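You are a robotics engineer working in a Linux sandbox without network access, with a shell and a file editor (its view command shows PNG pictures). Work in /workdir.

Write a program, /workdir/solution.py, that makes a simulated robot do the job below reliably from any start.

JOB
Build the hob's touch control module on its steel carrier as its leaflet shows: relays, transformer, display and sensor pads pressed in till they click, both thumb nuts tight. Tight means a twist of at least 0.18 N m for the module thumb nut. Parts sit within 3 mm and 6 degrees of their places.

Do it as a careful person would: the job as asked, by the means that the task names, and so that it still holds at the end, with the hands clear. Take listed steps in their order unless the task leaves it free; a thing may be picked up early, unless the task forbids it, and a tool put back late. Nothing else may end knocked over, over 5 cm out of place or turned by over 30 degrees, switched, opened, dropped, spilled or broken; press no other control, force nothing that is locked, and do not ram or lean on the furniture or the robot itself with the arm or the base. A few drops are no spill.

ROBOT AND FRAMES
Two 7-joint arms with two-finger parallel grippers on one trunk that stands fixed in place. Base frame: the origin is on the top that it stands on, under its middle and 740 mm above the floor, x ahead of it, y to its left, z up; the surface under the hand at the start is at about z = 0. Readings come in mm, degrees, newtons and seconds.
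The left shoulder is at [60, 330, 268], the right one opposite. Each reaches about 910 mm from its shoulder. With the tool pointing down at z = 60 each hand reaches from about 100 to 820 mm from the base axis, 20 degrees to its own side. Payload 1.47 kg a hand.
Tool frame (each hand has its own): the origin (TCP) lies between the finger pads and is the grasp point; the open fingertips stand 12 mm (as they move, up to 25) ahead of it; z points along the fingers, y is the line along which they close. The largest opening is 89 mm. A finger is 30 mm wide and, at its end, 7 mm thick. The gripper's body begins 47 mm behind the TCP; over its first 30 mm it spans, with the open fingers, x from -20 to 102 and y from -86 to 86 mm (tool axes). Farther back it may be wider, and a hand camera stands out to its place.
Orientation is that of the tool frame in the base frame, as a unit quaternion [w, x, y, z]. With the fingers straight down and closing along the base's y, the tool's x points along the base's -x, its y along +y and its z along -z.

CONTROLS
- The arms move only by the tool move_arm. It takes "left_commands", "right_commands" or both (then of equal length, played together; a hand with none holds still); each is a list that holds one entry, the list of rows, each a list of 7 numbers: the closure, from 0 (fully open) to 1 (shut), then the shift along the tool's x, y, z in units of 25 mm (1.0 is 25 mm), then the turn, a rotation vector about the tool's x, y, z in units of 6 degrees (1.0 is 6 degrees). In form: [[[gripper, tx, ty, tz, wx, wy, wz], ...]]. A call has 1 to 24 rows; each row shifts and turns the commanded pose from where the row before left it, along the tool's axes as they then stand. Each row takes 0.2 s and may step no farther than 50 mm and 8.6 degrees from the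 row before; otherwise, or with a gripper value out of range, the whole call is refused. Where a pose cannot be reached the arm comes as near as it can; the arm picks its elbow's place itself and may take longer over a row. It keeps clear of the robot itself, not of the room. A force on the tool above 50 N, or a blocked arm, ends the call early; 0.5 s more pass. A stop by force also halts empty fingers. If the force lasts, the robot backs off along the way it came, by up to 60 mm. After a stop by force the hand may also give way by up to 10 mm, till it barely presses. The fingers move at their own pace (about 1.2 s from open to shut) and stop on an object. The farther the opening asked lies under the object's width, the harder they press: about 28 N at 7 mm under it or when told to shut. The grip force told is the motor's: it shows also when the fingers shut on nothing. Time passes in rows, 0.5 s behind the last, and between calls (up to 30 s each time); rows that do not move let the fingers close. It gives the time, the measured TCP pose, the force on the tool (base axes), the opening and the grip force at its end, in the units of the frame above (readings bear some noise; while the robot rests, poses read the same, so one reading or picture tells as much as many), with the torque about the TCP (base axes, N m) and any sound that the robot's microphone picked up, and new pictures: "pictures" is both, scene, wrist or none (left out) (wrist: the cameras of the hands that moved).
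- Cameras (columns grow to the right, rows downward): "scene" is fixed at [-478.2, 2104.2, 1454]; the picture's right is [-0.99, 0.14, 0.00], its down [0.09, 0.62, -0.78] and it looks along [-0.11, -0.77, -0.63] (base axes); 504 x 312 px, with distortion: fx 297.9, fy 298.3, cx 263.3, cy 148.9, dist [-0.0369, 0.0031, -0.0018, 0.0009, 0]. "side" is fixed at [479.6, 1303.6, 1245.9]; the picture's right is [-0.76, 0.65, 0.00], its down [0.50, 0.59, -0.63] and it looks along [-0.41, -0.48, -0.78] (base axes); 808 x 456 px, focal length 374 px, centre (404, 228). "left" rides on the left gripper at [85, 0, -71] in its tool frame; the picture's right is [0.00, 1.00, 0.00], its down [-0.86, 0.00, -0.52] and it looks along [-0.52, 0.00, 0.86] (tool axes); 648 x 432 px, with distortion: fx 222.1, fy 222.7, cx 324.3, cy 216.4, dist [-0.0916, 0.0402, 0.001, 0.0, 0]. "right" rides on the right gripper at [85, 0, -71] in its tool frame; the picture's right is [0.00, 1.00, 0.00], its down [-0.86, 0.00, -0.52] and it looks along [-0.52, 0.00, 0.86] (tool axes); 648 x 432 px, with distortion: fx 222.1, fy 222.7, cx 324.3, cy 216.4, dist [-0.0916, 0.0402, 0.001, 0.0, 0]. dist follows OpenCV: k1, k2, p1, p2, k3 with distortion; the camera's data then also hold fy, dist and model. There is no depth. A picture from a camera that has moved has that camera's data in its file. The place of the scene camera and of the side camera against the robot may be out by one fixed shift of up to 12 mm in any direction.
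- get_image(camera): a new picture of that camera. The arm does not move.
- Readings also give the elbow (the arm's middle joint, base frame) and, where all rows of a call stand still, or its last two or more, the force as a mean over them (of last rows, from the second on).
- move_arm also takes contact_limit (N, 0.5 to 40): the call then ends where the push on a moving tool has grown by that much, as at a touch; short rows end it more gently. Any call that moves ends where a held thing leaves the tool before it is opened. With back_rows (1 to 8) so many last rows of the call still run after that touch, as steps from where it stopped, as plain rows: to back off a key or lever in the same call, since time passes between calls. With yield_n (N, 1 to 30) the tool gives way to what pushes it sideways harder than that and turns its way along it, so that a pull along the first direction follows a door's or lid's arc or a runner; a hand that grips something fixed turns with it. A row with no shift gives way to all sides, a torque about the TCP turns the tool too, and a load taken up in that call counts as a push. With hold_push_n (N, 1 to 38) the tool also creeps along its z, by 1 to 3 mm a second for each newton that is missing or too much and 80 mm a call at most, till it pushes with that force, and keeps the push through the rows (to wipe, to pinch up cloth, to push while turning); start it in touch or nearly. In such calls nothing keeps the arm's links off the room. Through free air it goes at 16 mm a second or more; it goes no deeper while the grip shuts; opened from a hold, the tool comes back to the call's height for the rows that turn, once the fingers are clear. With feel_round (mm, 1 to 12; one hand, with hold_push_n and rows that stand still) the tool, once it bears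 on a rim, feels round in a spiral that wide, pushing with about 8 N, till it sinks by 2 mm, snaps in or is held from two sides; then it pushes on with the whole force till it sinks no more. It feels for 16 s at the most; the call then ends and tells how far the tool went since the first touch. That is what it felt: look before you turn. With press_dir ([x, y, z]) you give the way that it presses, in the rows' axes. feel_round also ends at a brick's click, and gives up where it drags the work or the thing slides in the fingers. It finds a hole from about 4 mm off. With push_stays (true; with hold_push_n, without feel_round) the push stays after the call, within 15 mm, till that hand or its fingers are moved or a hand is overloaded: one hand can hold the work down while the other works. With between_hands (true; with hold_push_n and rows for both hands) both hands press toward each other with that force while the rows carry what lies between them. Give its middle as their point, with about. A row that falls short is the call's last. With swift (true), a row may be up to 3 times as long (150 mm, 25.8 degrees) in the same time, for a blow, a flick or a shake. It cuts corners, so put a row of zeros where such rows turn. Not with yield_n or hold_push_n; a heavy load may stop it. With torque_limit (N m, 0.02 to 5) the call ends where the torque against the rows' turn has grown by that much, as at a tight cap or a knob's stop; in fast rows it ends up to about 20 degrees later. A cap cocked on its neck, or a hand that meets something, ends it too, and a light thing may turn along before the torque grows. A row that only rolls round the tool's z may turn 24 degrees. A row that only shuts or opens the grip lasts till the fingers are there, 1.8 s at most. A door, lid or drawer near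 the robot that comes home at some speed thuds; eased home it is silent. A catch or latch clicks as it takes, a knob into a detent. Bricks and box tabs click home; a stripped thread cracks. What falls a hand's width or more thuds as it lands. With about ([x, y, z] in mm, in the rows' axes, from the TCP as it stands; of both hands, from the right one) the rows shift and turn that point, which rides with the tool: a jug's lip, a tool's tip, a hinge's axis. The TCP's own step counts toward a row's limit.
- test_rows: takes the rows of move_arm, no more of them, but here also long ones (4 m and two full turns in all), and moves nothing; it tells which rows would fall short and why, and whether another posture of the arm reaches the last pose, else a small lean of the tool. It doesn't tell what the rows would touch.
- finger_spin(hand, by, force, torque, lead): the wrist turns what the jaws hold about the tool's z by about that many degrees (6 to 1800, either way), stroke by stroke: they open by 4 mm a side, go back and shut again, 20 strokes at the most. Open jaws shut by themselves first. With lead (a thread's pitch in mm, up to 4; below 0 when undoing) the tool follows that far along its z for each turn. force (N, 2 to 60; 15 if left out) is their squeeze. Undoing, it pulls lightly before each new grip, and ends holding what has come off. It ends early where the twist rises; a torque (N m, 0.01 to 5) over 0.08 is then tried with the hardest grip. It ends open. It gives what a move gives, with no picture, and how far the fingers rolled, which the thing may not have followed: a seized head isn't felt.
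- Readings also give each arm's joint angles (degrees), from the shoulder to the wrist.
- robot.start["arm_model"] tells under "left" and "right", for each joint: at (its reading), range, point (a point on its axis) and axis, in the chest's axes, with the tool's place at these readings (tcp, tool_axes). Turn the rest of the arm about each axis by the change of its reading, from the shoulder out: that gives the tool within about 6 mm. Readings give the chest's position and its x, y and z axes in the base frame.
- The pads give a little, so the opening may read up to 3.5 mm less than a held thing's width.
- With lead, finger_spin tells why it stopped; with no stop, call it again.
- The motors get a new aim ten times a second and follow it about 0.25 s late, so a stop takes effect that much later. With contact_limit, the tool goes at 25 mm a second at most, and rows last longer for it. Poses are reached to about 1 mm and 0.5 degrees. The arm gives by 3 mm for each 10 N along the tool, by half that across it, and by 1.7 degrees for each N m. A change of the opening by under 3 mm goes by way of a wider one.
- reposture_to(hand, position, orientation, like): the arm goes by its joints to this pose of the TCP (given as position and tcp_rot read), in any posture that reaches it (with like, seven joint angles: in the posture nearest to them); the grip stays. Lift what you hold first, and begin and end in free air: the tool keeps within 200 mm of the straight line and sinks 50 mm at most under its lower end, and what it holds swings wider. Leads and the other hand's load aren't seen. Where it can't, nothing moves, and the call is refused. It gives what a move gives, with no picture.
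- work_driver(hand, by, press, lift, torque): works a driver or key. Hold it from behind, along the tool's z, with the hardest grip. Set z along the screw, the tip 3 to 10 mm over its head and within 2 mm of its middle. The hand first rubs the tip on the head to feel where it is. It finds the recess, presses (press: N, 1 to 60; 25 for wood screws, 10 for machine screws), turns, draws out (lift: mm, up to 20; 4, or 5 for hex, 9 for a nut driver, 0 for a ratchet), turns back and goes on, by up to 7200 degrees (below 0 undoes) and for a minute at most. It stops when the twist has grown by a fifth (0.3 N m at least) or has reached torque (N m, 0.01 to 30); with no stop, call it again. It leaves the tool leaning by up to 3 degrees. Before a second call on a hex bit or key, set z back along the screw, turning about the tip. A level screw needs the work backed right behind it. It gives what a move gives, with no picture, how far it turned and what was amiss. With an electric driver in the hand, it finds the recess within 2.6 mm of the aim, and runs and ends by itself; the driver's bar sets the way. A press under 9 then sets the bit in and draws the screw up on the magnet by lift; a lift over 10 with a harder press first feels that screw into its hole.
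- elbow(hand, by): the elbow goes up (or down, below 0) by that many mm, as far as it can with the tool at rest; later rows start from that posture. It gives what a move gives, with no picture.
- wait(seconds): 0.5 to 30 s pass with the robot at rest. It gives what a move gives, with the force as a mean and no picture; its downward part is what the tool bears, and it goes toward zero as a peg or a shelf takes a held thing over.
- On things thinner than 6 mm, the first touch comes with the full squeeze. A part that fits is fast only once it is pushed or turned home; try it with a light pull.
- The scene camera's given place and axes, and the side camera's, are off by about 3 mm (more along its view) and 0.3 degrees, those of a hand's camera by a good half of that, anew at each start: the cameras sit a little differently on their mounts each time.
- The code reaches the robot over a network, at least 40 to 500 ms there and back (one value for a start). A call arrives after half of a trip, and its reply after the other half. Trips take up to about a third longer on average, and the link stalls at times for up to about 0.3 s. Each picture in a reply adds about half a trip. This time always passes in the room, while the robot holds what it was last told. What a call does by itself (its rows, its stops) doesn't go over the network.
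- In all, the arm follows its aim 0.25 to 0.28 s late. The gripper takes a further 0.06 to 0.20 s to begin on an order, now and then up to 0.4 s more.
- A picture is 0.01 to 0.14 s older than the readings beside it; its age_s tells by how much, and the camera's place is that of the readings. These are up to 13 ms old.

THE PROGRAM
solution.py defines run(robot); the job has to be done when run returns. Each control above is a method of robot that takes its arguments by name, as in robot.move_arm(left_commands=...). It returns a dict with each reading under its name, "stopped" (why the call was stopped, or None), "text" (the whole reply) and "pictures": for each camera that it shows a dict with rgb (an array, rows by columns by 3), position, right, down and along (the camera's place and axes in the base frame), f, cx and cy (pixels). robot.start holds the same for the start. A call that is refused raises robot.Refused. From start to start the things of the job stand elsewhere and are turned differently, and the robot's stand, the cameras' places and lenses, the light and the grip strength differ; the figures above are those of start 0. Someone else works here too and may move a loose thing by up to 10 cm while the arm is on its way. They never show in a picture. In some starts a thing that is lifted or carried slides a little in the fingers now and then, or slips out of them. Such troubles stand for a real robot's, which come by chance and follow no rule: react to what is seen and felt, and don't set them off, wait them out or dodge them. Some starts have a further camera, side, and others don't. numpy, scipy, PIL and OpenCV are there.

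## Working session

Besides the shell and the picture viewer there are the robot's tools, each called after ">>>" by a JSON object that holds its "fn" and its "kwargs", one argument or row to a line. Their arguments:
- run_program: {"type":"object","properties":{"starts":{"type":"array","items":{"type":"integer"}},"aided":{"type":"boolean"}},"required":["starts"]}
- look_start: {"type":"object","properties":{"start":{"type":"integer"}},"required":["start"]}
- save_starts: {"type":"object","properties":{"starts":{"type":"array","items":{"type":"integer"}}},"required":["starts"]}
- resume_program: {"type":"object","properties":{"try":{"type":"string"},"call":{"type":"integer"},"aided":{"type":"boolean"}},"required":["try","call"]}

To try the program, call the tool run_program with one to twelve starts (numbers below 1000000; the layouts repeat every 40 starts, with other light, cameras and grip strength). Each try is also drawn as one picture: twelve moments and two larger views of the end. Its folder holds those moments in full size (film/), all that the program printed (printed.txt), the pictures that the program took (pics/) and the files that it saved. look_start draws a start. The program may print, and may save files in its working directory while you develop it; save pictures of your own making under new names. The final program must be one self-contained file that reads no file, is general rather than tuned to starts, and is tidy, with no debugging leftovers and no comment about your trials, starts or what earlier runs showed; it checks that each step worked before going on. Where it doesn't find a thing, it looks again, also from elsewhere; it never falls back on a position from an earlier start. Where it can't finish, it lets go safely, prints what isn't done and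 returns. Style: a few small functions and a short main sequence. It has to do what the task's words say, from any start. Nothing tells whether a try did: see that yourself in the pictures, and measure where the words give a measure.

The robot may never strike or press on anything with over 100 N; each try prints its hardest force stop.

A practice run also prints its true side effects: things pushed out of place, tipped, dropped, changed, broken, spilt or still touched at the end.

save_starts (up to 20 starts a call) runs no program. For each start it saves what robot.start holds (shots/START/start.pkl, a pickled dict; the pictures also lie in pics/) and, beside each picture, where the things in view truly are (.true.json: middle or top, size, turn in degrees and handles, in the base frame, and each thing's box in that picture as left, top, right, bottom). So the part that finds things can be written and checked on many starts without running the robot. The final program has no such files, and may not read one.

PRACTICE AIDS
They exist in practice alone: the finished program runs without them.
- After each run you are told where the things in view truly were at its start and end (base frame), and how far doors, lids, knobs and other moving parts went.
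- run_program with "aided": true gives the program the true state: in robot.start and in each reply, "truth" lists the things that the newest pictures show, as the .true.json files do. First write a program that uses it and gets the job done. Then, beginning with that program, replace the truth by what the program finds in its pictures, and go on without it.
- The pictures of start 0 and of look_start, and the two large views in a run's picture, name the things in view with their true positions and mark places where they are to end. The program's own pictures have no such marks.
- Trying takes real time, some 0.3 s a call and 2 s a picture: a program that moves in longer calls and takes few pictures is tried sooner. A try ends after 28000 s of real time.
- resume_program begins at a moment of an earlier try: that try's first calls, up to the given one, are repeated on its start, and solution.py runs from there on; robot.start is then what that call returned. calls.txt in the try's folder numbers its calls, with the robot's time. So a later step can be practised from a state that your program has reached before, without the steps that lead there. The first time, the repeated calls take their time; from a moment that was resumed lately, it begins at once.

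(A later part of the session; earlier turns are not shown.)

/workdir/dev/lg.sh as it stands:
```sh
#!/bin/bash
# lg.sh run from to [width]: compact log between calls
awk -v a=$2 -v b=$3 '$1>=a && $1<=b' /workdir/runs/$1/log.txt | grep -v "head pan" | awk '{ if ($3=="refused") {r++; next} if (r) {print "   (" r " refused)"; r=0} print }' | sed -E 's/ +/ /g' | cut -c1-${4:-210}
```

```bash
cd /workdir; dev/lg.sh 049_start49 130 175 330; echo ......; dev/lg.sh 049_start49 985 1030 330; echo ....; dev/lg.sh 049_start49 1095 1130 400
```

```text
 136 246.1 fit take views [136] [ 412. -250.6 9.1 0.5 -120.3] moved [-0.21, 0.12, 0.0] -0.3 share 0.78
 140 252.4 fit take views [140] [ 412. -250.7 9.3 0.6 -119.8] moved [-0.07, -0.1, 0.0] 0.4 share 0.71
 142 256.1 . move_arm right {} [434.2, -214.2, 113.7] F [-0.3, -0.2, -0.5] T [0.02, -0.02, 0.02] gap 55.8 ['the right forearm leant on something, up to 45 N', 'hardest press of base, trunk or arm so far: 31 N', 'stops so far: 1', 'stopped in row 3 (right hand): the arm was blocked (forearm on something outside); the commanded po
 142 256.1 ! take the power board did not come up
 142 256.1 ! take_for_seat the power board did not come up
 142 256.1 ! install the power board did not come up
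 143 257.2 . move_arm right {} [434.5, -214.5, 120.1] F [0.3, -0.7, -0.2] T [0.03, -0.01, -0.01] gap 55.8 ['hardest press of base, trunk or arm so far: 31 N', 'stops so far: 1']
 144 259.0 . reposture_to right {} [448.4, -155.7, 129.9] F [0.9, -0.4, -0.3] T [0.04, 0.03, 0.0] gap 55.8 ['hardest press of base, trunk or arm so far: 31 N', 'stops so far: 1']
 145 260.5 . reposture_to right {} [434.2, -215.4, 119.8] F [0.4, -0.4, -1.3] T [0.01, -0.04, 0.01] gap 55.8 ['hardest press of base, trunk or arm so far: 31 N', 'stops so far: 1']
 146 260.5 > set_down right [ 432.9 -214.8 30.3 178.9 59.8]
 147 264.6 . move_arm right {'contact_limit': 8} [433.0, -214.6, 41.9] F [0.0, 0.1, -0.2] T [-0.01, -0.01, 0.05] gap 55.8 ['hardest press of base, trunk or arm so far: 31 N', 'stops so far: 1']
 148 266.1 . move_arm right {'contact_limit': 2} [434.8, -216.0, 35.0] F [-0.7, 0.3, -0.5] T [0.04, -0.01, 0.01] gap 55.8 ['the right forearm leant on something, up to 51 N', 'hardest press of base, trunk or arm so far: 49 N', 'stops so far: 2', 'stopped in row 5 (right hand): the arm was blocked (forearm on something outside); 
 149 267.1 . move_arm right {} [434.8, -216.6, 35.4] F [-0.5, 0.2, 0.1] T [-0.03, -0.03, 0.0] gap 67.2 ['the right forearm leant on something, up to 14 N', 'hardest press of base, trunk or arm so far: 49 N', 'stops so far: 2']
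 150 268.6 . move_arm right {} [434.6, -216.5, 67.3] F [0.2, -0.1, -0.6] T [0.01, -0.01, -0.01] gap 67.2 ['the right forearm leant on something, up to 8 N', 'hardest press of base, trunk or arm so far: 49 N', 'stops so far: 2']
 151 269.9 . move_arm right {} [436.0, -215.6, 116.2] F [0.6, 0.0, 0.3] T [0.03, 0.0, -0.03] gap 67.2 ['hardest press of base, trunk or arm so far: 49 N', 'stops so far: 2']
 151 269.9 let_go power board [ 413.9 -252. 17.5] tilt 0 yaw -119.7 | no truth
 151 269.9 < set_down power board [ 413.9 -252. 17.5] tilt 0 yaw -119.7 | no truth cpu 0.0
 151 269.9 > survey
 152 273.5 . reposture_to right {} [528.5, -284.3, 713.6] F [0.1, 0.5, 0.5] T [0.01, 0.02, 0.0] gap 67.2 ['hardest press of base, trunk or arm so far: 49 N', 'stops so far: 2']
 153 276.5 . reposture_to left {} [426.3, 733.5, 358.3] F [-0.2, -0.4, -0.5] T [0.01, -0.01, 0.01] gap 88.7 ['hardest press of base, trunk or arm so far: 49 N', 'stops so far: 2']
 154 279.5 . reposture_to left {} [375.1, 443.3, 214.8] F [1.0, 0.0, -0.3] T [0.0, 0.02, 0.0] gap 88.7 ['hardest press of base, trunk or arm so far: 49 N', 'stops so far: 2']
 155 280.6 . move_arm left {} [375.2, 443.3, 214.8] F [0.2, 0.6, 0.3] T [0.0, 0.0, -0.01] gap 88.7 ['hardest press of base, trunk or arm so far: 49 N', 'stops so far: 2']
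 156 281.4 . move_arm left {} [375.1, 443.3, 214.8] F [-0.4, 0.1, -0.4] T [0.01, -0.03, -0.05] gap 88.7 ['hardest press of base, trunk or arm so far: 49 N', 'stops so far: 2']
 157 283.0 . reposture_to left {} [211.8, 429.9, 215.3] F [-0.4, -0.1, 0.0] T [0.02, -0.03, -0.02] gap 88.7 ['hardest press of base, trunk or arm so far: 49 N', 'stops so far: 2']
 158 284.1 . move_arm left {} [212.0, 430.0, 215.3] F [0.3, 0.1, 0.2] T [0.01, 0.01, 0.02] gap 88.7 ['hardest press of base, trunk or arm so far: 49 N', 'stops so far: 2']
 159 284.9 . move_arm left {} [212.1, 430.0, 215.4] F [0.4, 0.2, 0.1] T [0.02, 0.01, -0.01] gap 88.7 ['hardest press of base, trunk or arm so far: 49 N', 'stops so far: 2']
 160 286.8 . reposture_to left {} [217.2, 256.3, 215.4] F [0.1, 0.0, 0.2] T [0.01, 0.01, -0.01] gap 88.7 ['hardest press of base, trunk or arm so far: 49 N', 'stops so far: 2']
 161 287.8 . move_arm left {} [217.4, 256.8, 215.2] F [0.8, 0.1, 0.4] T [-0.02, 0.02, 0.0] gap 88.7 ['hardest press of base, trunk or arm so far: 49 N', 'stops so far: 2']
 162 288.7 . move_arm left {} [217.4, 256.8, 215.3] F [-1.1, 0.2, -0.9] T [-0.02, 0.01, 0.02] gap 88.7 ['hardest press of base, trunk or arm so far: 49 N', 'stops so far: 2']
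 163 290.3 . reposture_to left {} [388.5, 262.4, 214.4] F [-0.1, -0.3, -0.3] T [0.01, -0.01, 0.01] gap 88.7 ['hardest press of base, trunk or arm so far: 49 N', 'stops so far: 2']
 164 291.3 . move_arm left {} [388.4, 262.5, 214.8] F [-0.1, 0.0, -0.3] T [0.01, -0.01, 0.01] gap 88.7 ['hardest press of base, trunk or arm so far: 49 N', 'stops so far: 2']
 165 292.2 . move_arm left {} [388.4, 262.4, 214.7] F [0.6, -0.9, 0.0] T [0.0, 0.0, 0.0] gap 88.7 ['hardest press of base, trunk or arm so far: 49 N', 'stops so far: 2']
 166 294.1 . reposture_to left {} [401.5, 71.4, 214.9] F [0.3, 0.5, -0.5] T [0.03, -0.03, 0.01] gap 88.7 ['hardest press of base, trunk or arm so far: 49 N', 'stops so far: 2']
 167 295.2 . move_arm left {} [401.5, 71.5, 214.9] F [-0.5, 0.3, 0.0] T [-0.02, 0.01, 0.0] gap 88.7 ['hardest press of base, trunk or arm so far: 49 N', 'stops so far: 2']
 168 296.1 . move_arm left {} [401.5, 71.5, 214.9] F [0.3, 0.3, 0.3] T [0.03, 0.0, -0.02] gap 88.7 ['hardest press of base, trunk or arm so far: 49 N', 'stops so far: 2']
 169 301.9 . reposture_to left {} [142.6, 58.3, 215.1] F [-0.1, 0.4, -0.2] T [0.02, 0.04, -0.01] gap 88.7 ['hardest press of base, trunk or arm so far: 49 N', 'stops so far: 2']
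 170 303.0 . move_arm left {} [142.6, 58.3, 215.1] F [0.7, 0.3, 0.2] T [-0.02, 0.0, -0.02] gap 88.7 ['hardest press of base, trunk or arm so far: 49 N', 'stops so far: 2']
 171 303.9 . move_arm left {} [142.6, 58.3, 215.1] F [0.2, 0.2, 0.3] T [0.01, -0.03, -0.02] gap 88.7 ['hardest press of base, trunk or arm so far: 49 N', 'stops so far: 2']
 172 307.1 . reposture_to left {} [572.3, 399.1, 374.1] F [0.4, 0.3, -0.1] T [0.0, 0.03, -0.02] gap 88.7 ['hardest press of base, trunk or arm so far: 49 N', 'stops so far: 2']
 173 309.0 . reposture_to left {} [484.0, 766.2, 450.0] F [0.1, -0.4, -0.3] T [0.03, 0.0, -0.04] gap 88.7 ['hardest press of base, trunk or arm so far: 49 N', 'stops so far: 2']
 174 310.5 . reposture_to left {} [120.5, 999.5, 516.8] F [0.1, 2.1, -1.7] T [-0.02, 0.04, 0.01] gap 88.7 ['hardest press of base, trunk or arm so far: 49 N', 'stops so far: 2']
 175 312.7 . reposture_to right {} [396.0, -39.7, 498.3] F [-0.2, 0.3, 0.5] T [-0.01, 0.01, 0.0] gap 67.2 ['hardest press of base, trunk or arm so far: 49 N', 'stops so far: 2']
......
 985 1814.8 . move_arm right {'contact_limit': 8} [369.0, 211.5, 64.9] F [0.1, 0.1, 0.1] T [-0.02, 0.02, 0.03] gap 37.1 ['hardest press of base, trunk or arm so far: 49 N', 'stops so far: 2']
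 986 1815.9 . move_arm right {'contact_limit': 8} [368.0, 212.3, 64.4] F [0.3, 0.1, 0.4] T [0.02, 0.02, 0.0] gap 37.1 ['hardest press of base, trunk or arm so far: 49 N', 'stops so far: 2']
 987 1817.0 . move_arm right {'contact_limit': 8} [368.5, 212.1, 64.4] F [0.3, 0.0, -0.4] T [-0.01, 0.02, -0.01] gap 37.1 ['hardest press of base, trunk or arm so far: 49 N', 'stops so far: 2']
 988 1819.3 . move_arm right {'contact_limit': 5} [368.9, 211.8, 30.2] F [0.2, -0.5, 0.2] T [0.02, 0.03, -0.01] gap 37.1 ['hardest press of base, trunk or arm so far: 49 N', 'stops so far: 2']
 989 1820.7 . move_arm right {} [368.8, 211.8, 30.0] F [0.2, -0.4, -0.4] T [0.05, 0.02, 0.03] gap 25.9 ['hardest press of base, trunk or arm so far: 49 N', 'stops so far: 2']
 990 1821.6 . move_arm right {} [368.8, 211.8, 30.0] F [0.2, -0.1, 0.2] T [0.02, -0.01, -0.03] gap 25.9 ['hardest press of base, trunk or arm so far: 49 N', 'stops so far: 2']
 990 1821.6 fit take views [990] [368.4 211.9 0.2 0.1 80.4] moved [0.29, -0.25, 0.0] 0.0 share 0.89
 991 1823.2 . move_arm right {} [369.7, 212.5, 65.0] F [-0.1, 0.2, -0.2] T [-0.01, -0.01, 0.0] gap 25.9 ['hardest press of base, trunk or arm so far: 49 N', 'stops so far: 2']
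 992 1824.6 . move_arm right {} [369.9, 211.2, 127.5] F [-0.6, 0.1, -0.8] T [-0.02, 0.0, 0.01] gap 25.9 ['hardest press of base, trunk or arm so far: 49 N', 'stops so far: 2']
 992 1824.6 < take True cpu 0.1
 992 1824.6 < take_for_seat right cpu 1.0
 993 1826.6 . reposture_to left {} [179.5, 995.0, 509.4] F [0.6, 0.7, 0.2] T [0.01, -0.02, 0.01] gap 88.5 ['hardest press of base, trunk or arm so far: 49 N', 'stops so far: 2']
 994 1827.8 . reposture_to right {} [277.3, 201.5, 158.5] F [-0.1, -0.3, 0.3] T [0.02, 0.0, -0.01] gap 25.9 ['hardest press of base, trunk or arm so far: 49 N', 'stops so far: 2']
 995 1828.9 . reposture_to right {} [191.1, 173.8, 188.7] F [-0.8, -0.3, -0.8] T [-0.03, -0.03, -0.01] gap 25.9 ['hardest press of base, trunk or arm so far: 49 N', 'stops so far: 2']
 996 1829.9 . reposture_to right {} [117.3, 129.3, 214.3] F [0.0, -0.3, 0.7] T [0.03, 0.03, 0.01] gap 25.9 ['hardest press of base, trunk or arm so far: 49 N', 'stops so far: 2']
 997 1831.0 . reposture_to right {} [60.9, 74.1, 233.0] F [-0.6, 0.3, -1.3] T [-0.02, 0.0, 0.0] gap 25.9 ['hardest press of base, trunk or arm so far: 49 N', 'stops so far: 2']
 998 1832.2 . reposture_to right {} [65.6, 140.1, 174.0] F [1.3, 0.8, 0.6] T [-0.02, 0.0, 0.01] gap 25.9 ['hardest press of base, trunk or arm so far: 49 N', 'stops so far: 2']
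 999 1833.4 . reposture_to right {} [49.7, 198.8, 128.0] F [-0.2, -0.4, -1.0] T [0.0, 0.02, 0.03] gap 25.9 ['hardest press of base, trunk or arm so far: 49 N', 'stops so far: 2']
1001 1834.7 . move_arm right {'contact_limit': 8} [50.0, 198.6, 133.6] F [-0.2, -0.1, 0.9] T [0.05, 0.04, -0.01] gap 25.9 ['hardest press of base, trunk or arm so far: 49 N', 'stops so far: 2']
1002 1835.5 . move_arm right {} [50.0, 198.6, 133.4] F [-0.5, -0.3, -0.8] T [0.03, -0.01, 0.04] gap 25.9 ['hardest press of base, trunk or arm so far: 49 N', 'stops so far: 2']
1002 1835.5 held thumb nut [ 50. 198.7 110.6] tilt 0 yaw 135.3 | no truth gap 25.9
1002 1835.5 slid [-0. 0. 0.1] shares [0.86, 0.86, 0.16]
1002 1835.5 fit align views [1002] [154.1 200.1 -0. 0. 180. ] moved [0.21, 0.39] -0.5 share 0.76
1003 1837.5 . move_arm right {'contact_limit': 8} [49.6, 199.7, 110.3] F [1.0, -0.3, -1.1] T [-0.01, 0.01, 0.04] gap 25.9 ['hardest press of base, trunk or arm so far: 49 N', 'stops so far: 2']
1004 1838.4 . move_arm right {} [49.6, 199.7, 110.5] F [1.0, -0.5, 0.0] T [0.03, 0.0, 0.0] gap 25.9 ['hardest press of base, trunk or arm so far: 49 N', 'stops so far: 2']
1004 1838.4 held thumb nut [ 49.6 199.6 87.6] tilt 0 yaw 135.3 | no truth gap 25.9
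1004 1838.4 slid [-0. -0. -0.] shares [0.82, 0.82, 0.23]
1004 1838.4 fit align views [1002, 1004] [154.3 200. -0. 0. 180. ] moved [0.17, -0.09] -0.0 share 0.71
1005 1839.8 . move_arm right {'contact_limit': 8} [49.9, 200.6, 108.3] F [-0.5, 0.1, -0.9] T [0.02, 0.02, 0.02] gap 25.9 ['hardest press of base, trunk or arm so far: 49 N', 'stops so far: 2']
1006 1840.9 . move_arm right {'contact_limit': 8} [51.0, 200.3, 108.2] F [-0.4, 0.4, -1.3] T [0.0, 0.02, -0.01] gap 25.9 ['hardest press of base, trunk or arm so far: 49 N', 'stops so far: 2']
1007 1842.0 . move_arm right {'contact_limit': 8} [51.0, 200.3, 108.1] F [1.6, -0.5, -0.4] T [-0.04, -0.01, 0.0] gap 25.9 ['hardest press of base, trunk or arm so far: 49 N', 'stops so far: 2']
1008 1843.1 . move_arm right {'contact_limit': 8} [49.9, 200.5, 107.8] F [-0.3, -0.5, 0.1] T [0.02, 0.02, 0.01] gap 25.9 ['hardest press of base, trunk or arm so far: 49 N', 'stops so far: 2']
1008 1843.1 < line_up ([ 50.3 200.2 89.9 179.7 -135. ], 14.00, 90) cpu 0.8
1008 1843.1 > push_home right [ 50.3 200.2 89.9 179.7 -135. ] 14.00
1009 1844.4 . move_arm right {'contact_limit': 3} [50.2, 199.9, 103.4] F [-0.5, 0.0, -0.6] T [0.0, 0.0, 0.03] gap 25.9 ['hardest press of base, trunk or arm so far: 49 N', 'stops so far: 2', "stopped in row 3 (right hand): the force on the tool changed by as much as was asked; the commanded pose now lies on the row's lin"]
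1010 1845.8 . move_arm right {'hold_push_n': 7} [50.6, 199.8, 95.9] F [2.1, -5.9, 9.6] T [-0.12, 0.02, 0.05] gap 25.3 ['hardest press of base, trunk or arm so far: 49 N', 'stops so far: 2']
1010 1845.8 < push_home True cpu 0.0
1010 1845.8 > tighten right [104. 0. 60. 0. 0.] 90
1011 1877.3 . finger_spin right {'by': 90} [49.9, 200.7, 94.5] F [0.2, 0.7, 0.5] T [-0.01, 0.0, 0.03] gap 25.7 ['hardest press of base, trunk or arm so far: 49 N', 'stops so far: 2', 'fingers rolled: 63.0', 'strokes: 4', 'stopped: the arm has no room for the strokes']
1012 1878.5 . move_arm right {} [49.9, 200.7, 94.5] F [0.9, -0.9, -0.5] T [0.0, 0.02, 0.0] gap 36.8 ['hardest press of base, trunk or arm so far: 49 N', 'stops so far: 2']
1013 1879.8 . move_arm right {} [49.8, 201.5, 128.2] F [0.1, -0.2, -0.2] T [-0.01, -0.02, 0.0] gap 36.8 ['hardest press of base, trunk or arm so far: 49 N', 'stops so far: 2']
1014 1881.5 . reposture_to right {} [9.4, 201.2, 132.8] F [-0.4, -1.0, 0.2] T [0.0, 0.0, 0.04] gap 36.8 ['hardest press of base, trunk or arm so far: 49 N', 'stops so far: 2']
1015 1883.3 . reposture_to right {} [50.5, 200.3, 128.2] F [-0.2, -0.6, 0.7] T [-0.02, 0.02, -0.01] gap 36.8 ['hardest press of base, trunk or arm so far: 49 N', 'stops so far: 2']
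1017 1885.5 . move_arm right {} [50.0, 199.6, 93.1] F [-0.1, 0.3, 0.6] T [-0.02, 0.02, -0.02] gap 36.8 ['hardest press of base, trunk or arm so far: 49 N', 'stops so far: 2']
1018 1916.5 . finger_spin right {'by': 90} [50.9, 199.8, 92.0] F [-0.4, 0.0, -0.4] T [0.02, -0.02, 0.0] gap 23.9 ['hardest press of base, trunk or arm so far: 49 N', 'stops so far: 2', 'fingers rolled: 63.0', 'strokes: 4', 'stopped: the arm has no room for the strokes']
1019 1917.9 . move_arm right {} [51.0, 199.8, 92.0] F [-0.9, -0.8, 0.2] T [0.03, -0.04, 0.0] gap 37.0 ['hardest press of base, trunk or arm so far: 49 N', 'stops so far: 2']
1020 1919.2 . move_arm right {} [51.3, 199.6, 128.1] F [0.0, 0.4, 0.1] T [-0.01, -0.01, 0.0] gap 37.0 ['hardest press of base, trunk or arm so far: 49 N', 'stops so far: 2']
1021 1921.2 . reposture_to right {} [125.2, 194.7, 144.9] F [0.9, 0.5, 0.4] T [0.0, 0.0, 0.02] gap 37.0 ['hardest press of base, trunk or arm so far: 49 N', 'stops so far: 2']
1022 1922.5 . reposture_to right {} [50.4, 200.3, 128.1] F [0.2, -0.4, -0.1] T [-0.04, 0.01, 0.01] gap 37.0 ['hardest press of base, trunk or arm so far: 49 N', 'stops so far: 2']
1024 1924.0 . move_arm right {} [50.8, 199.4, 92.9] F [-0.2, 0.1, 0.4] T [0.0, 0.02, -0.02] gap 37.0 ['hardest press of base, trunk or arm so far: 49 N', 'stops so far: 2']
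1025 1956.7 . finger_spin right {'by': 90} [50.6, 200.3, 91.6] F [-0.3, 0.1, 0.0] T [-0.01, 0.03, 0.07] gap 26.0 ['hardest press of base, trunk or arm so far: 49 N', 'stops so far: 2', 'fingers rolled: 63.0', 'strokes: 4', 'stopped: the arm has no room for the strokes']
1026 1958.0 . move_arm right {} [50.6, 200.0, 92.0] F [0.5, -0.5, -0.3] T [0.03, 0.01, 0.0] gap 36.7 ['hardest press of base, trunk or arm so far: 49 N', 'stops so far: 2']
1027 1959.3 . move_arm right {} [52.0, 199.8, 129.1] F [0.4, 0.9, -0.6] T [0.01, 0.0, 0.03] gap 36.7 ['hardest press of base, trunk or arm so far: 49 N', 'stops so far: 2']
1028 1960.9 . reposture_to right {} [31.7, 189.9, 129.6] F [-0.5, 0.0, -0.1] T [0.01, -0.01, -0.01] gap 36.7 ['hardest press of base, trunk or arm so far: 49 N', 'stops so far: 2']
1029 1962.8 . reposture_to right {} [51.3, 199.9, 127.4] F [-1.0, 0.5, 0.0] T [-0.01, -0.02, 0.03] gap 36.7 ['hardest press of base, trunk or arm so far: 49 N', 'stops so far: 2']
....
1095 2348.0 . finger_spin right {'by': 90} [50.8, 200.0, 91.8] F [0.0, -0.2, -0.4] T [0.02, 0.0, 0.01] gap 25.9 ['hardest press of base, trunk or arm so far: 49 N', 'stops so far: 2', 'fingers rolled: 63.0', 'strokes: 4', 'stopped: the arm has no room for the strokes']
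1096 2349.3 . move_arm right {} [50.8, 200.0, 91.7] F [0.1, 0.2, 0.0] T [-0.02, 0.0, 0.0] gap 36.8 ['hardest press of base, trunk or arm so far: 49 N', 'stops so far: 2']
1097 2350.6 . move_arm right {} [50.2, 200.9, 126.9] F [0.4, 0.2, 0.0] T [-0.04, 0.07, 0.01] gap 36.8 ['hardest press of base, trunk or arm so far: 49 N', 'stops so far: 2']
1098 2352.4 . reposture_to right {} [55.1, 185.7, 129.2] F [-0.3, 0.7, -0.2] T [-0.03, -0.02, 0.02] gap 36.8 ['hardest press of base, trunk or arm so far: 49 N', 'stops so far: 2']
1099 2354.0 . reposture_to right {} [50.9, 199.7, 128.3] F [0.7, 0.3, 0.9] T [-0.03, 0.0, 0.0] gap 36.8 ['hardest press of base, trunk or arm so far: 49 N', 'stops so far: 2']
1101 2355.4 . move_arm right {} [50.9, 199.9, 91.9] F [-0.2, -0.3, 0.3] T [0.01, 0.01, 0.0] gap 36.8 ['hardest press of base, trunk or arm so far: 49 N', 'stops so far: 2']
1102 2378.9 . finger_spin right {'by': 90} [51.2, 201.2, 92.1] F [-0.1, 0.0, 0.6] T [0.0, 0.02, -0.02] gap 88.8 ['hardest press of base, trunk or arm so far: 49 N', 'stops so far: 3', "stopped: the arm was blocked (arm near the robot's body); the commanded pose is now the measured one", 'fingers rolled: 79.0', 'strokes: 4']
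1102 2378.9 < tighten False cpu 1.2
1103 2379.8 . move_arm right {} [51.1, 201.2, 92.0] F [-0.2, 0.2, -0.1] T [-0.02, -0.02, 0.01] gap 88.8 ['hardest press of base, trunk or arm so far: 49 N', 'stops so far: 3']
1104 2381.3 . move_arm right {} [51.8, 200.3, 125.4] F [0.3, -0.7, 0.1] T [0.03, 0.0, -0.01] gap 88.8 ['hardest press of base, trunk or arm so far: 49 N', 'stops so far: 3']
1104 2381.3 let_go thumb nut [ 51.3 201. 69.2] tilt 0 yaw 119.6 | no truth
1104 2381.3 ! install a thumb nut does not run down tight
1105 2382.1 . move_arm right {} [51.8, 200.4, 125.2] F [0.5, -0.1, 0.1] T [0.02, -0.01, -0.02] gap 88.8 ['hardest press of base, trunk or arm so far: 49 N', 'stops so far: 3']
1106 2384.6 . reposture_to right {} [201.3, 69.8, 166.1] F [-0.4, 0.1, 0.2] T [0.01, -0.03, 0.05] gap 88.8 ['hardest press of base, trunk or arm so far: 49 N', 'stops so far: 3']
1107 2386.0 . reposture_to right {} [460.5, 12.6, 447.1] F [-0.1, -0.4, -0.4] T [0.04, 0.04, -0.03] gap 88.8 ['hardest press of base, trunk or arm so far: 49 N', 'stops so far: 3']
1108 2387.6 . reposture_to right {} [508.8, -278.9, 732.8] F [-0.5, -0.6, 0.0] T [0.04, -0.01, -0.02] gap 88.8 ['hardest press of base, trunk or arm so far: 49 N', 'stops so far: 3']
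1108 2387.6 END real 3014 cpu 72
```

```bash
cd /workdir; cat src/g_cell.py; ls runs/049_start49 | head -40
```

```text
# ---------------------------------------------------------------- looking around

def viewpoint(point, yaw, lean, height, slant):
    """The tool's pose at that height from which the camera sees the point at that angle from the vertical."""
    turn = pointing_down(yaw, lean)
    eye = turn @ CAMERA[:3, 3]
    back = (height + eye[2] - point[2]) * np.tan(np.radians(slant))
    return pose((*(point - spin((0, 0, yaw)) @ (back, 0, 0) - eye)[:2], height), turn)


def angle_between(a, b):
    return np.degrees(np.arccos(np.clip(a @ b / norm(a) / norm(b), -1, 1)))


class Cell:
    """The robot and what it knows of its table."""

    def __init__(self, robot):
        self.robot, self.reply = robot, robot.start
        self.arms = [Arm(self, name) for name in ("left", "right")]
        self.room = measure_room([arm.view() for arm in self.arms])
        self.fixtures = [Thing(OVERHANG, pose()), Thing(FOOT, pose()), *(Thing(COLUMN, pose(arm.chain.base)) for arm in self.arms)]
        self.origin, self.fitted, self.plates, self.parts = pose(), [(CARRIER, pose())], {}, []
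        self.leans, self.chance, self.untouched, self.retries = cycle((20, 30, 12)), np.random.default_rng(0), None, 0

    @property
    def module(self):
        return [Thing(kind, self.origin @ seat) for kind, seat in self.fitted]

    @property
    def deck(self):
        """The kind and the seat of the module's uppermost plate."""
        return [(kind, seat) for kind, seat in self.fitted if kind in (CARRIER, *BOARDS)][-1]

    @property
    def furniture(self):
        """The big things that loose parts are not expected on."""
        return [*self.fixtures, *self.module, *(plate for plate in self.plates.values() if plate.kind is not MAT)]

    def relief(self, margin, without=None):
        things = *self.fixtures, *self.module, *self.plates.values(), *self.parts
        return Relief([thing for thing in things if thing is not without and thing.kind is not OVERHANG], margin)

    def neighbours(self, part):
        return [other for other in self.parts if other is not part and norm(other.middle - part.middle) < 80]

    def forget(self, thing):
        self.parts = [part for part in self.parts if part is not thing]
        self.plates.pop(thing.kind, None)

    def align(self, views, held=()):
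        """Corrects the module's place from its uppermost plate. Tells whether that was where it was expected."""
        def merit(result):
            return result[1] - norm(apply(result[0], kind.corners) - apply(self.origin @ seat, kind.corners), axis=1).mean() / 100

        kind, seat = self.deck
        blockers = [*(thing for thing in self.module if thing.pose[2, 3] > seat[2, 3] + 1), *held, *self.plates.values()]
        frame, share = max((fit(views, self.origin @ seat @ flat(x, y, 0), kind.outlines, LEVEL, WIDE_SEARCH, blockers=blockers)
                            for x, y in product((0, -3.5, 3.5), repeat=2)), key=merit)
        if found := share > .48 - .04 * self.retries:
            self.origin = frame @ inv(seat)
        return found

    def calibrate(self, arm):
        """Finds how the arm's camera sits on its mount, from views all round the carrier."""
        views, fits = self.look_round(self.module[0].middle, arms=[arm]), []
        for offset in product((0, -3, 3), (0,), (0, -4, 4)):
            arm.mount[:] = *offset, 0, 0, 0
            fits.append((*fit(views, self.origin, CARRIER.outlines, LEVEL, (12, *WIDE_SEARCH), blockers=self.plates.values(),
                              calibrate=True), arm.mount.copy()))
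        origin, share, arm.mount[:] = max(fits, key=lambda result: result[1])
        if share < .56 - .07 * self.retries:
            arm.mount[:] = 0
            raise Trouble("the carrier is not where it was seen")
        self.origin = origin

    def viewpoints(self, point, yaws, styles, arms=None):
        """Feasible ways to look at a point, as (cost, arm, tool). A style is lean, height and slant."""
        relief, hand, options = self.relief(14), hand_points(WIDEST, 15), []
        for (rank, style), yaw in product(enumerate(styles), yaws):
            tool = viewpoint(point, yaw, *style)
            rise = max(0, 20 - relief.clearance(apply(tool, hand)))
            tool = viewpoint(point, yaw, style[0], style[1] + rise, style[2])
            eye = apply(tool, CAMERA[:3, 3])
            if (rise < 70 and self.room.clearance(apply(tool, hand)).min() > 15
                    and all(hidden(eye, thing.pose, thing.solids[-1:], drum(30, 0, point), 0).mean() < .3 for thing in self.fixtures)):
                options += [(arm.cost(WIDEST, tool) + rank + rise / 40, arm, tool) for arm in arms or self.arms]
        return [option for option in options if option[0] < np.inf]

    def look_from(self, options, count, views=(), point=None):
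        """Adds views from the cheapest of the options; with a point, from all round it."""
        def drawback(option):
            cost, arm, tool = option
            way = None if point is None else (apply(tool, CAMERA[:3, 3]) - point)[:2]
            crowding = 0 if point is None else sum(
                max(angle - 130, 115 - angle) / 22 for angle in (angle_between(way, (view.eye - point)[:2]) for view in views))
            return cost + crowding + 1.5 * arm.parked

        views, options, count = list(views), list(options), count + len(views)
        while options and len(views) < count:
            _, arm, tool = options.pop(np.argmin([drawback(option) for option in options]))
            if arm.travel(above(tool, arm.gap), tool):
                if arm.gap < WIDEST - 5:
                    arm.jaws(WIDEST)
                if arm.move(tool):
                    views.append(arm.look())
                arm.lift()
        return views

    def look_round(self, point, styles=((-10, 140, 35), (10, 160, 20)), arms=None, views=()):
        return self.look_from(self.viewpoints(point, ALL_ROUND, styles, arms), 3, views, point)

    def overlook(self):
        """Views of the whole table from above, each time from elsewhere."""
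        views, style = [], (next(self.leans), 215, 10)
        for row, y in enumerate(np.linspace(430, self.room.wall + 170, int((260 - self.room.wall) / 220) + 2)):
            for x in (self.room.front - 140, 160 if abs(y) < 190 else 230)[::(-1) ** row]:
                options = self.viewpoints(np.array((x, y, 0)), range(0, 360, 45), [style], [self.arms[int(y < -20)]])
                views = self.look_from(options, 1, views)
        return views

    def survey(self):
        """Finds everything on the table."""
        low, high, (deck, seat) = (-50, self.room.wall), (self.room.front, 700), self.deck
        views = self.overlook()

        def plate(kind, *levels):
            if found := find_plate(views, kind, levels, low, high):
                return found
            raise Trouble(f"the {kind.name} is not to be seen")

        self.origin = plate(deck, seat[2, 3]).pose @ inv(seat)
        for arm in self.arms[::-1]:
            if not arm.mount.any():
                self.calibrate(arm)
        self.plates |= {board: plate(board, RACK_TOP, 0, MAT_TOP, CARRIER_TOP, 50) for board in BOARDS if board not in dict(self.fitted)}
        if mat := find_plate(views, MAT, [0], low, high):
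            self.plates[MAT] = mat
        if RACK not in self.plates:
            first, second = (self.plates[board].pose for board in BOARDS)
            self.plates[RACK] = Thing(RACK, flat(*(first + second)[:2, 3] / 2, 0, yaw_of(first)))
        self.parts = [guesses[0][1] for guesses in find_parts(views, self.room, low, (high[0], 480), self.furniture, .75)]
        if self.untouched is None:
            self.untouched = [part.middle for part in self.parts]

    def examine(self, point):
        """Looks closely at what is there and at its neighbours. Gives the part nearest to the point, if any."""
        point, views = np.r_[point[:2], 12], []
        for _ in range(2):
            views = self.look_round(point, [(-10, 62, 35), (0, 110, 20), (-20, 80, 55), (-10, 150, 42)], views=views)
            if not views:
                return None
            found = find_parts(views, self.room, point - 70, point + 70, self.furniture, .8)
            found.sort(key=lambda guesses: norm(guesses[0][1].middle - point))
            near = [guesses[0][1] for guesses in found if norm(guesses[0][1].middle - point) < 55]
            self.parts = near + [part for part in self.parts if norm(part.middle - point) > 45
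                                 and all(norm(part.middle - other.middle) > 15 for other in near)]
            if not near or norm(near[0].middle - point) > 25 or not near[0].kind.widths:
                return None
            self.parts[0], share, lead = sharpen(views, found[0], near[1:])
            if share > .55 and lead > .08:
                break
        self.parts[0] = self.which_way_up(self.parts[0], views)
        return self.parts[0]

    def which_way_up(self, part, views):
        """The twin of the part that bears its mark. Takes further views of faces that may hold it."""
        twins = [part.turned(twin) for twin in part.kind.twins]
        for twin in twins * bool(part.kind.mark):
            face = twin.pose[:3, :3] @ twin.kind.mark[0]
            if max(marked(views, other) or 0 for other in twins) < 1 and abs(face[2]) < .6 and all(
                    facing(twin, view.eye) < .7 for view in views):
                yaws = np.degrees(np.arctan2(-face[1], -face[0])) + np.array([0, -20, 20])
                views += self.look_from(self.viewpoints(twin.middle, yaws, [(-20, 55, 55), (-10, 62, 42)]), 1)
        return max(twins, key=lambda twin: belief(views, twin) + .08 * twin.pose[2, 2])

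    def find_part(self, kind):
        """A loose part of that kind, seen from close by; by choice one that has been moved already, else an upright one.

        Where none was made out, it looks at other things too.
        """
        for doubt in (0, 0, 1, 2):
            places = [(int(part.kind is not kind) + int(part.kind.colour not in (kind.colour, is_not_blue)),
                       any(norm(part.middle - place) < 15 for place in self.untouched),
                       tilt_of(part.pose) % 180 > 5, part.middle) for part in self.parts]
            for unlikeness, *_, place in sorted(places, key=lambda place: place[:3]):
                part = self.examine(place) if unlikeness <= doubt else None
                if part and part.kind is kind:
                    return part
                if not part and not unlikeness and not doubt:
                    break
            self.survey()
        raise Lost(f"no {kind.name} is to be found")

    def find_board(self, kind):
        """A board, seen from close by. One that has been dropped need not lie level."""
        board = self.plates[kind]
        views = self.look_round(board.middle)
        level, share = fit(views, board.pose, kind.outlines, LEVEL, WIDE_SEARCH)
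        guesses = [level]
        if views and share < .6:
            planes = np.vstack([tangents(view, opened(view.where(kind.colour), 3), view.clear, board.middle, 170) for view in views])
            guesses += [guess.turned(twin).pose for _, guess, _ in between_planes(kind, planes)
                        if tilt_of(guess.pose) < 60 for twin in kind.twins]
        fits = [(level, share + .06), *(fit(views, guess, kind.outlines, 3, WIDE_SEARCH) for guess in guesses)]
        board.pose, share = max(fits, key=lambda result: result[1])
        if share < .38:
            raise Trouble(f"the {kind.name} is not where it was seen")
        return board
calls.txt
film
film.png
log.txt
pics
printed.txt
solution.py
state1.pk
state10.pk
state2.pk
state3.pk
state4.pk
state5.pk
state6.pk
state7.pk
state8.pk
state9.pk
views.pk
```

```bash
cd /workdir; sed -n 120,150p runs/049_start49/calls.txt | cut -c1-330; grep -n "survey" runs/049_start49/log.txt | cut -c1-200; dev/lg.sh 049_start49 100 136 250; ls runs/049_start49/pics | head -30
```

```text
120 214.5 s move_arm
121 215.6 s move_arm
122 216.4 s move_arm
123 221.8 s reposture_to
124 222.8 s move_arm
125 223.7 s move_arm
126 227.0 s reposture_to
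127 228.0 s move_arm
128 228.9 s move_arm
129 231.5 s move_arm
130 234.1 s reposture_to
131 236.7 s reposture_to
132 238.5 s reposture_to
133 242.1 s reposture_to
134 242.2 s test_rows
135 245.3 s move_arm
136 246.1 s move_arm
137 247.3 s move_arm
138 249.6 s move_arm
139 251.5 s move_arm
140 252.4 s move_arm
141 254.0 s move_arm
142 256.1 s move_arm
143 257.2 s move_arm
144 259.0 s reposture_to
145 260.5 s reposture_to
146 260.6 s test_rows
147 264.6 s move_arm
148 266.1 s move_arm
149 267.1 s move_arm
150 268.6 s move_arm
1:   2    1.8  > survey
8:  63  107.5  < survey Room(wall=np.float64(-483.0), front=np.float64(528.0)) [ 154.7  200.5    0.     0.  -179.6] [[-0.69, 1.41, 1.82, -0.09, 0.07, 0.0], [1.37, 0.69, 1.98, 0.13, -0.02, -0.05]] [('d
52: 151  269.9  > survey
94: 188  331.1  < survey Room(wall=np.float64(-483.0), front=np.float64(528.0)) [ 154.6  199.6    0.     0.  -179.5] [[-0.69, 1.41, 1.82, -0.09, 0.07, 0.0], [1.37, 0.69, 1.98, 0.13, -0.02, -0.05]] [('
440: 442  742.8   > survey
482: 480  802.1   < survey Room(wall=np.float64(-483.0), front=np.float64(528.0)) [ 153.7  199.     0.     0.  -179.6] [[-0.69, 1.41, 1.82, -0.09, 0.07, 0.0], [1.37, 0.69, 1.98, 0.13, -0.02, -0.05]] [
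1064: 932 1729.1  > survey
1102: 967 1780.4  < survey Room(wall=np.float64(-483.0), front=np.float64(528.0)) [ 153.9  199.7   -0.     0.  -179.5] [[-0.69, 1.41, 1.82, -0.09, 0.07, 0.0], [1.37, 0.69, 1.98, 0.13, -0.02, -0.05]] [
 101 186.4 < take True cpu 0.1
 113 199.5 > set_down left [ 412.5 -248.9 28.6 180. -120. ]
 115 206.1 . move_arm left {'contact_limit': 2} [412.7, -249.8, 31.4] F [0.6, 0.5, -0.2] T [0.05, 0.02, 0.01] gap 55.9 ["stopped in row 4 (left hand): the force on the tool changed by as much as was asked; the commanded pose now lies on the row's lin
 118 210.2 let_go power board [ 412.1 -250.7 15.3] tilt 0 yaw -119.7 | no truth
 118 210.2 < set_down power board [ 412.1 -250.7 15.3] tilt 0 yaw -119.7 | no truth cpu 0.0
 118 210.2 < stand_in_the_open power board [ 412.1 -250.7 15.3] tilt 0 yaw -119.7 | no truth cpu 0.9
 128 228.9 fit find_board views [122, 125, 128] [ 412.7 -250.9 11.8 0.2 -120.1] moved [0.6, -0.19, 0.0] -0.3 share 0.47
 128 228.9 < find_board power board [ 412.3 -250.7 12.6] tilt 1 yaw -120.0 | no truth cpu 0.9
 128 228.9 < take_for_seat None cpu 0.0
 128 228.9 < take_for_seat None cpu 0.0
 128 228.9 < take_for_seat None cpu 0.0
 128 228.9 > take right power board [ 412.3 -250.7 12.6] tilt 1 yaw -120.0 | no truth [-40. 0. 19.6 180. 180. ] 56
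 136 246.1 fit take views [136] [ 412. -250.6 9.1 0.5 -120.3] moved [-0.21, 0.12, 0.0] -0.3 share 0.78
000_left.json
000_left.png
000_right.json
000_right.png
000_scene.json
000_scene.png
000_side.json
000_side.png
007_left.json
007_left.png
011_left.json
011_left.png
015_left.json
015_left.png
018_left.json
018_left.png
022_left.json
022_left.png
026_left.json
026_left.png
035_right.json
035_right.png
038_right.json
038_right.png
042_right.json
042_right.png
046_right.json
046_right.png
050_right.json
050_right.png
```

View /workdir/runs/049_start49/film.png

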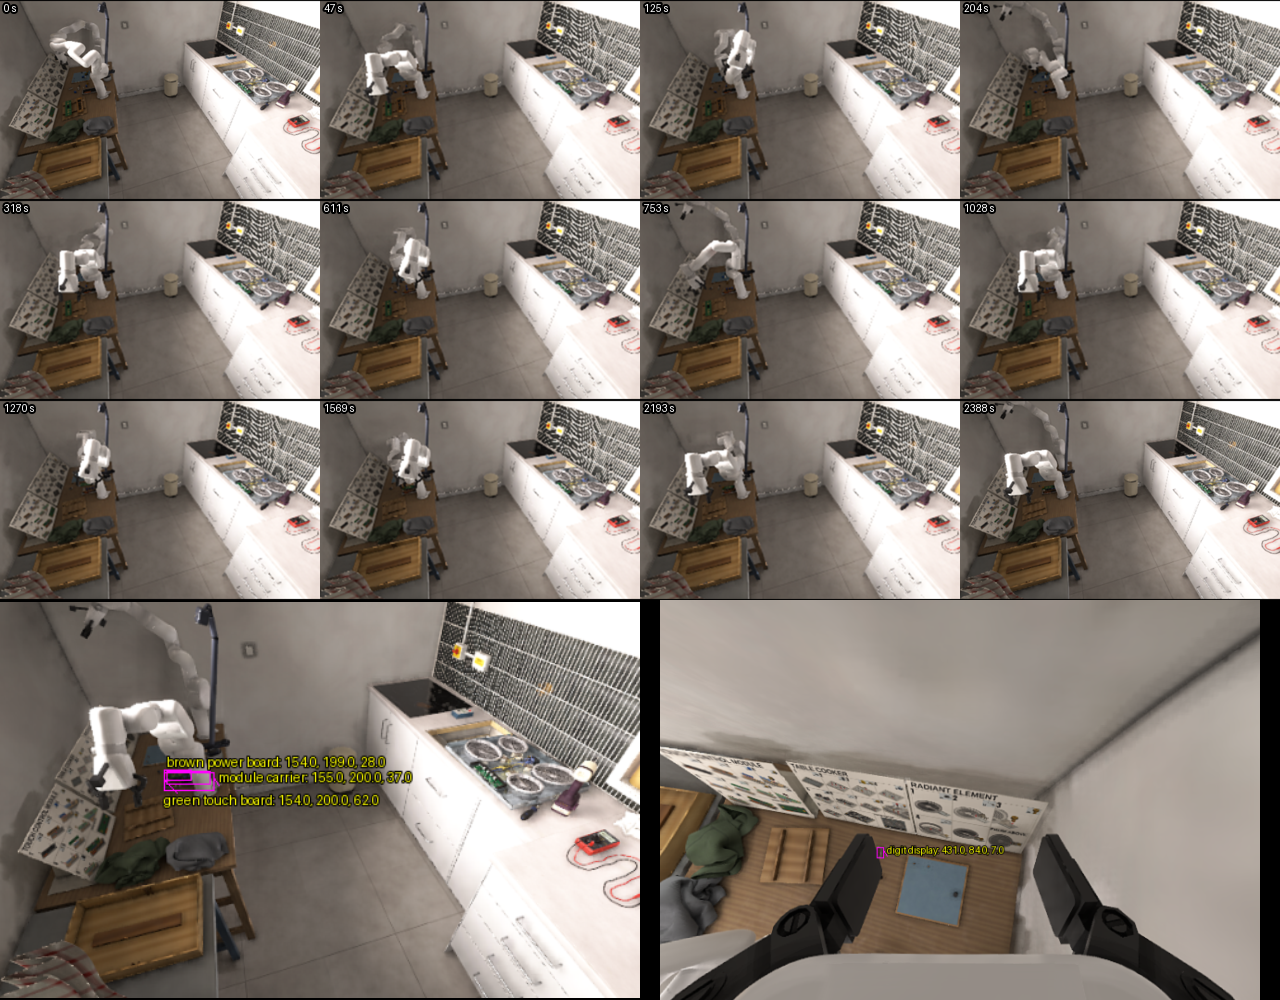

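```bash
cd /workdir; cp solution.py /tmp/sol_049.py; cat > solution.py <<'EOF'
def run(robot):
    s = robot.start
    print({k: v for k, v in s.items() if k.startswith('right_') or 'joint' in k})
    for i in range(8):
        r = robot.move_arm(right_commands=[[[1, 0, 0, -0.3, 0, 0, 0], [1, 0, 0, 0, 0, 0, 0]]])
        print(r['right_position'], r['right_joint angles'], r['right_elbow'], [l for l in r['text'].split('\n') if 'leant' in l or 'stopped' in l])
        if r['stopped']: break
EOF
```

```text
(no output)
```

>>> {"fn": "resume_program", "kwargs": {
  "try": "049_start49",
  "call": 141,
  "aided": true
}}

```text
start 49: the program ran to its end; ended at 261 s after 7 calls; force stops 0; side effects: tm power is still touched; picture: runs/050_start49/film.png
truly, at the start (base frame, mm): module carrier middle [155.0, 200.0, 37.0], turned -180.0 degrees; brown power board middle [288.0, 441.0, 28.0], turned -81.0 degrees; green touch board middle [396.0, 458.0, 29.0], turned -81.0 degrees; white spacer middle [336.0, 124.0, 15.0], turned -91.0 degrees; white spacer middle [272.0, -95.0, 24.0], turned -97.0 degrees; blue relay middle [367.0, 179.0, 10.0], turned -108.0 degrees; blue relay middle [251.0, 92.0, 10.0], turned 14.0 degrees; blue relay middle [307.0, -123.0, 19.0], turned -37.0 degrees; blue relay middle [196.0, -190.0, 10.0], turned 1.0 degrees; small transformer middle [271.0, -184.0, 21.0], turned 173.0 degrees; digit display middle [431.0, 84.0, 7.0], turned 11.0 degrees; sensor pad middle [336.0, 56.0, 8.0], turned -169.0 degrees; sensor pad middle [335.0, -253.0, 17.0], turned -90.0 degrees; module thumb nut middle [244.0, 31.0, 7.0], turned 34.0 degrees; module thumb nut middle [261.0, -241.0, 16.0], turned -107.0 degrees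; leaflet middle [625.0, -267.0, 133.0], turned -90.0 degrees
truly, at the end (base frame, mm): module carrier middle [155.0, 200.0, 37.0], turned -180.0 degrees; brown power board middle [412.0, -251.0, 90.0], turned -120.0 degrees; green touch board middle [396.0, 458.0, 29.0], turned -81.0 degrees; white spacer middle [336.0, 124.0, 15.0], turned -91.0 degrees; white spacer middle [272.0, -95.0, 24.0], turned -97.0 degrees; blue relay middle [367.0, 179.0, 10.0], turned -108.0 degrees; blue relay middle [251.0, 92.0, 10.0], turned 14.0 degrees; blue relay middle [307.0, -123.0, 19.0], turned -37.0 degrees; blue relay middle [196.0, -190.0, 10.0], turned 1.0 degrees; small transformer middle [271.0, -184.0, 21.0], turned 173.0 degrees; digit display middle [431.0, 84.0, 7.0], turned 11.0 degrees; sensor pad middle [336.0, 56.0, 8.0], turned -169.0 degrees; sensor pad middle [60.0, -71.0, 8.0], turned -162.0 degrees; sensor pad middle [335.0, -253.0, 17.0], turned -90.0 degrees; module thumb nut middle [244.0, 31.0, 7.0], turned 34.0 degrees; module thumb nut middle [261.0, -241.0, 16.0], turned -107.0 degrees
{'left_joint angles': [-94.5, 29.0, 13.4, 41.3, 1.3, 79.7, -0.7], 'right_position': [433.9, -215.6, 62.1], 'right_tcp_rot': [-0.004, 0.867, 0.498, -0.001], 'right_wrist_force': [0.3, 0.6, -0.6], 'right_torque': [0.04, 0.0, 0.0], 'right_finger_gap': 55.9, 'right_grasp_force': 27.2, 'right_joint angles': [-89.8, -10.6, 108.2, 144.2, 18.9, 34.3, -56.9], 'right_elbow': [111.8, -262.1, 553.0], "right joints allow a turn about the tool's z of": [270.0, -120.0]}
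[433.5, -215.2, 69.9] [-86.0, -8.4, 104.0, 144.1, 15.2, 35.1, -54.1] [106.3, -272.4, 554.1] []
[433.3, -215.9, 77.3] [-81.9, -4.0, 99.2, 144.3, 7.6, 35.7, -48.6] [107.5, -293.7, 562.2] []
[434.0, -215.7, 84.6] [-78.8, 3.8, 95.3, 143.9, -5.5, 37.0, -38.8] [114.9, -337.0, 561.6] []
[433.3, -215.2, 92.0] [-84.7, 7.7, 101.0, 143.5, -11.3, 38.8, -34.4] [114.1, -352.1, 560.0] []
[433.0, -215.0, 99.4] [-87.7, 10.1, 104.2, 143.1, -14.4, 40.6, -31.9] [112.2, -364.0, 559.2] []
[432.4, -214.8, 105.9] [-89.9, 11.9, 106.7, 142.7, -16.8, 42.4, -30.1] [108.0, -374.5, 557.2] ['the right forearm leant on something, up to 25 N']
[432.1, -214.9, 107.2] [-90.4, 12.0, 107.4, 142.6, -17.5, 42.7, -29.5] [108.0, -374.5, 557.2] ['the right forearm leant on something, up to 51 N', 'stopped in row 2 (right hand): the arm was blocked (forearm on something outside); the commanded pose is now the measured one']
```

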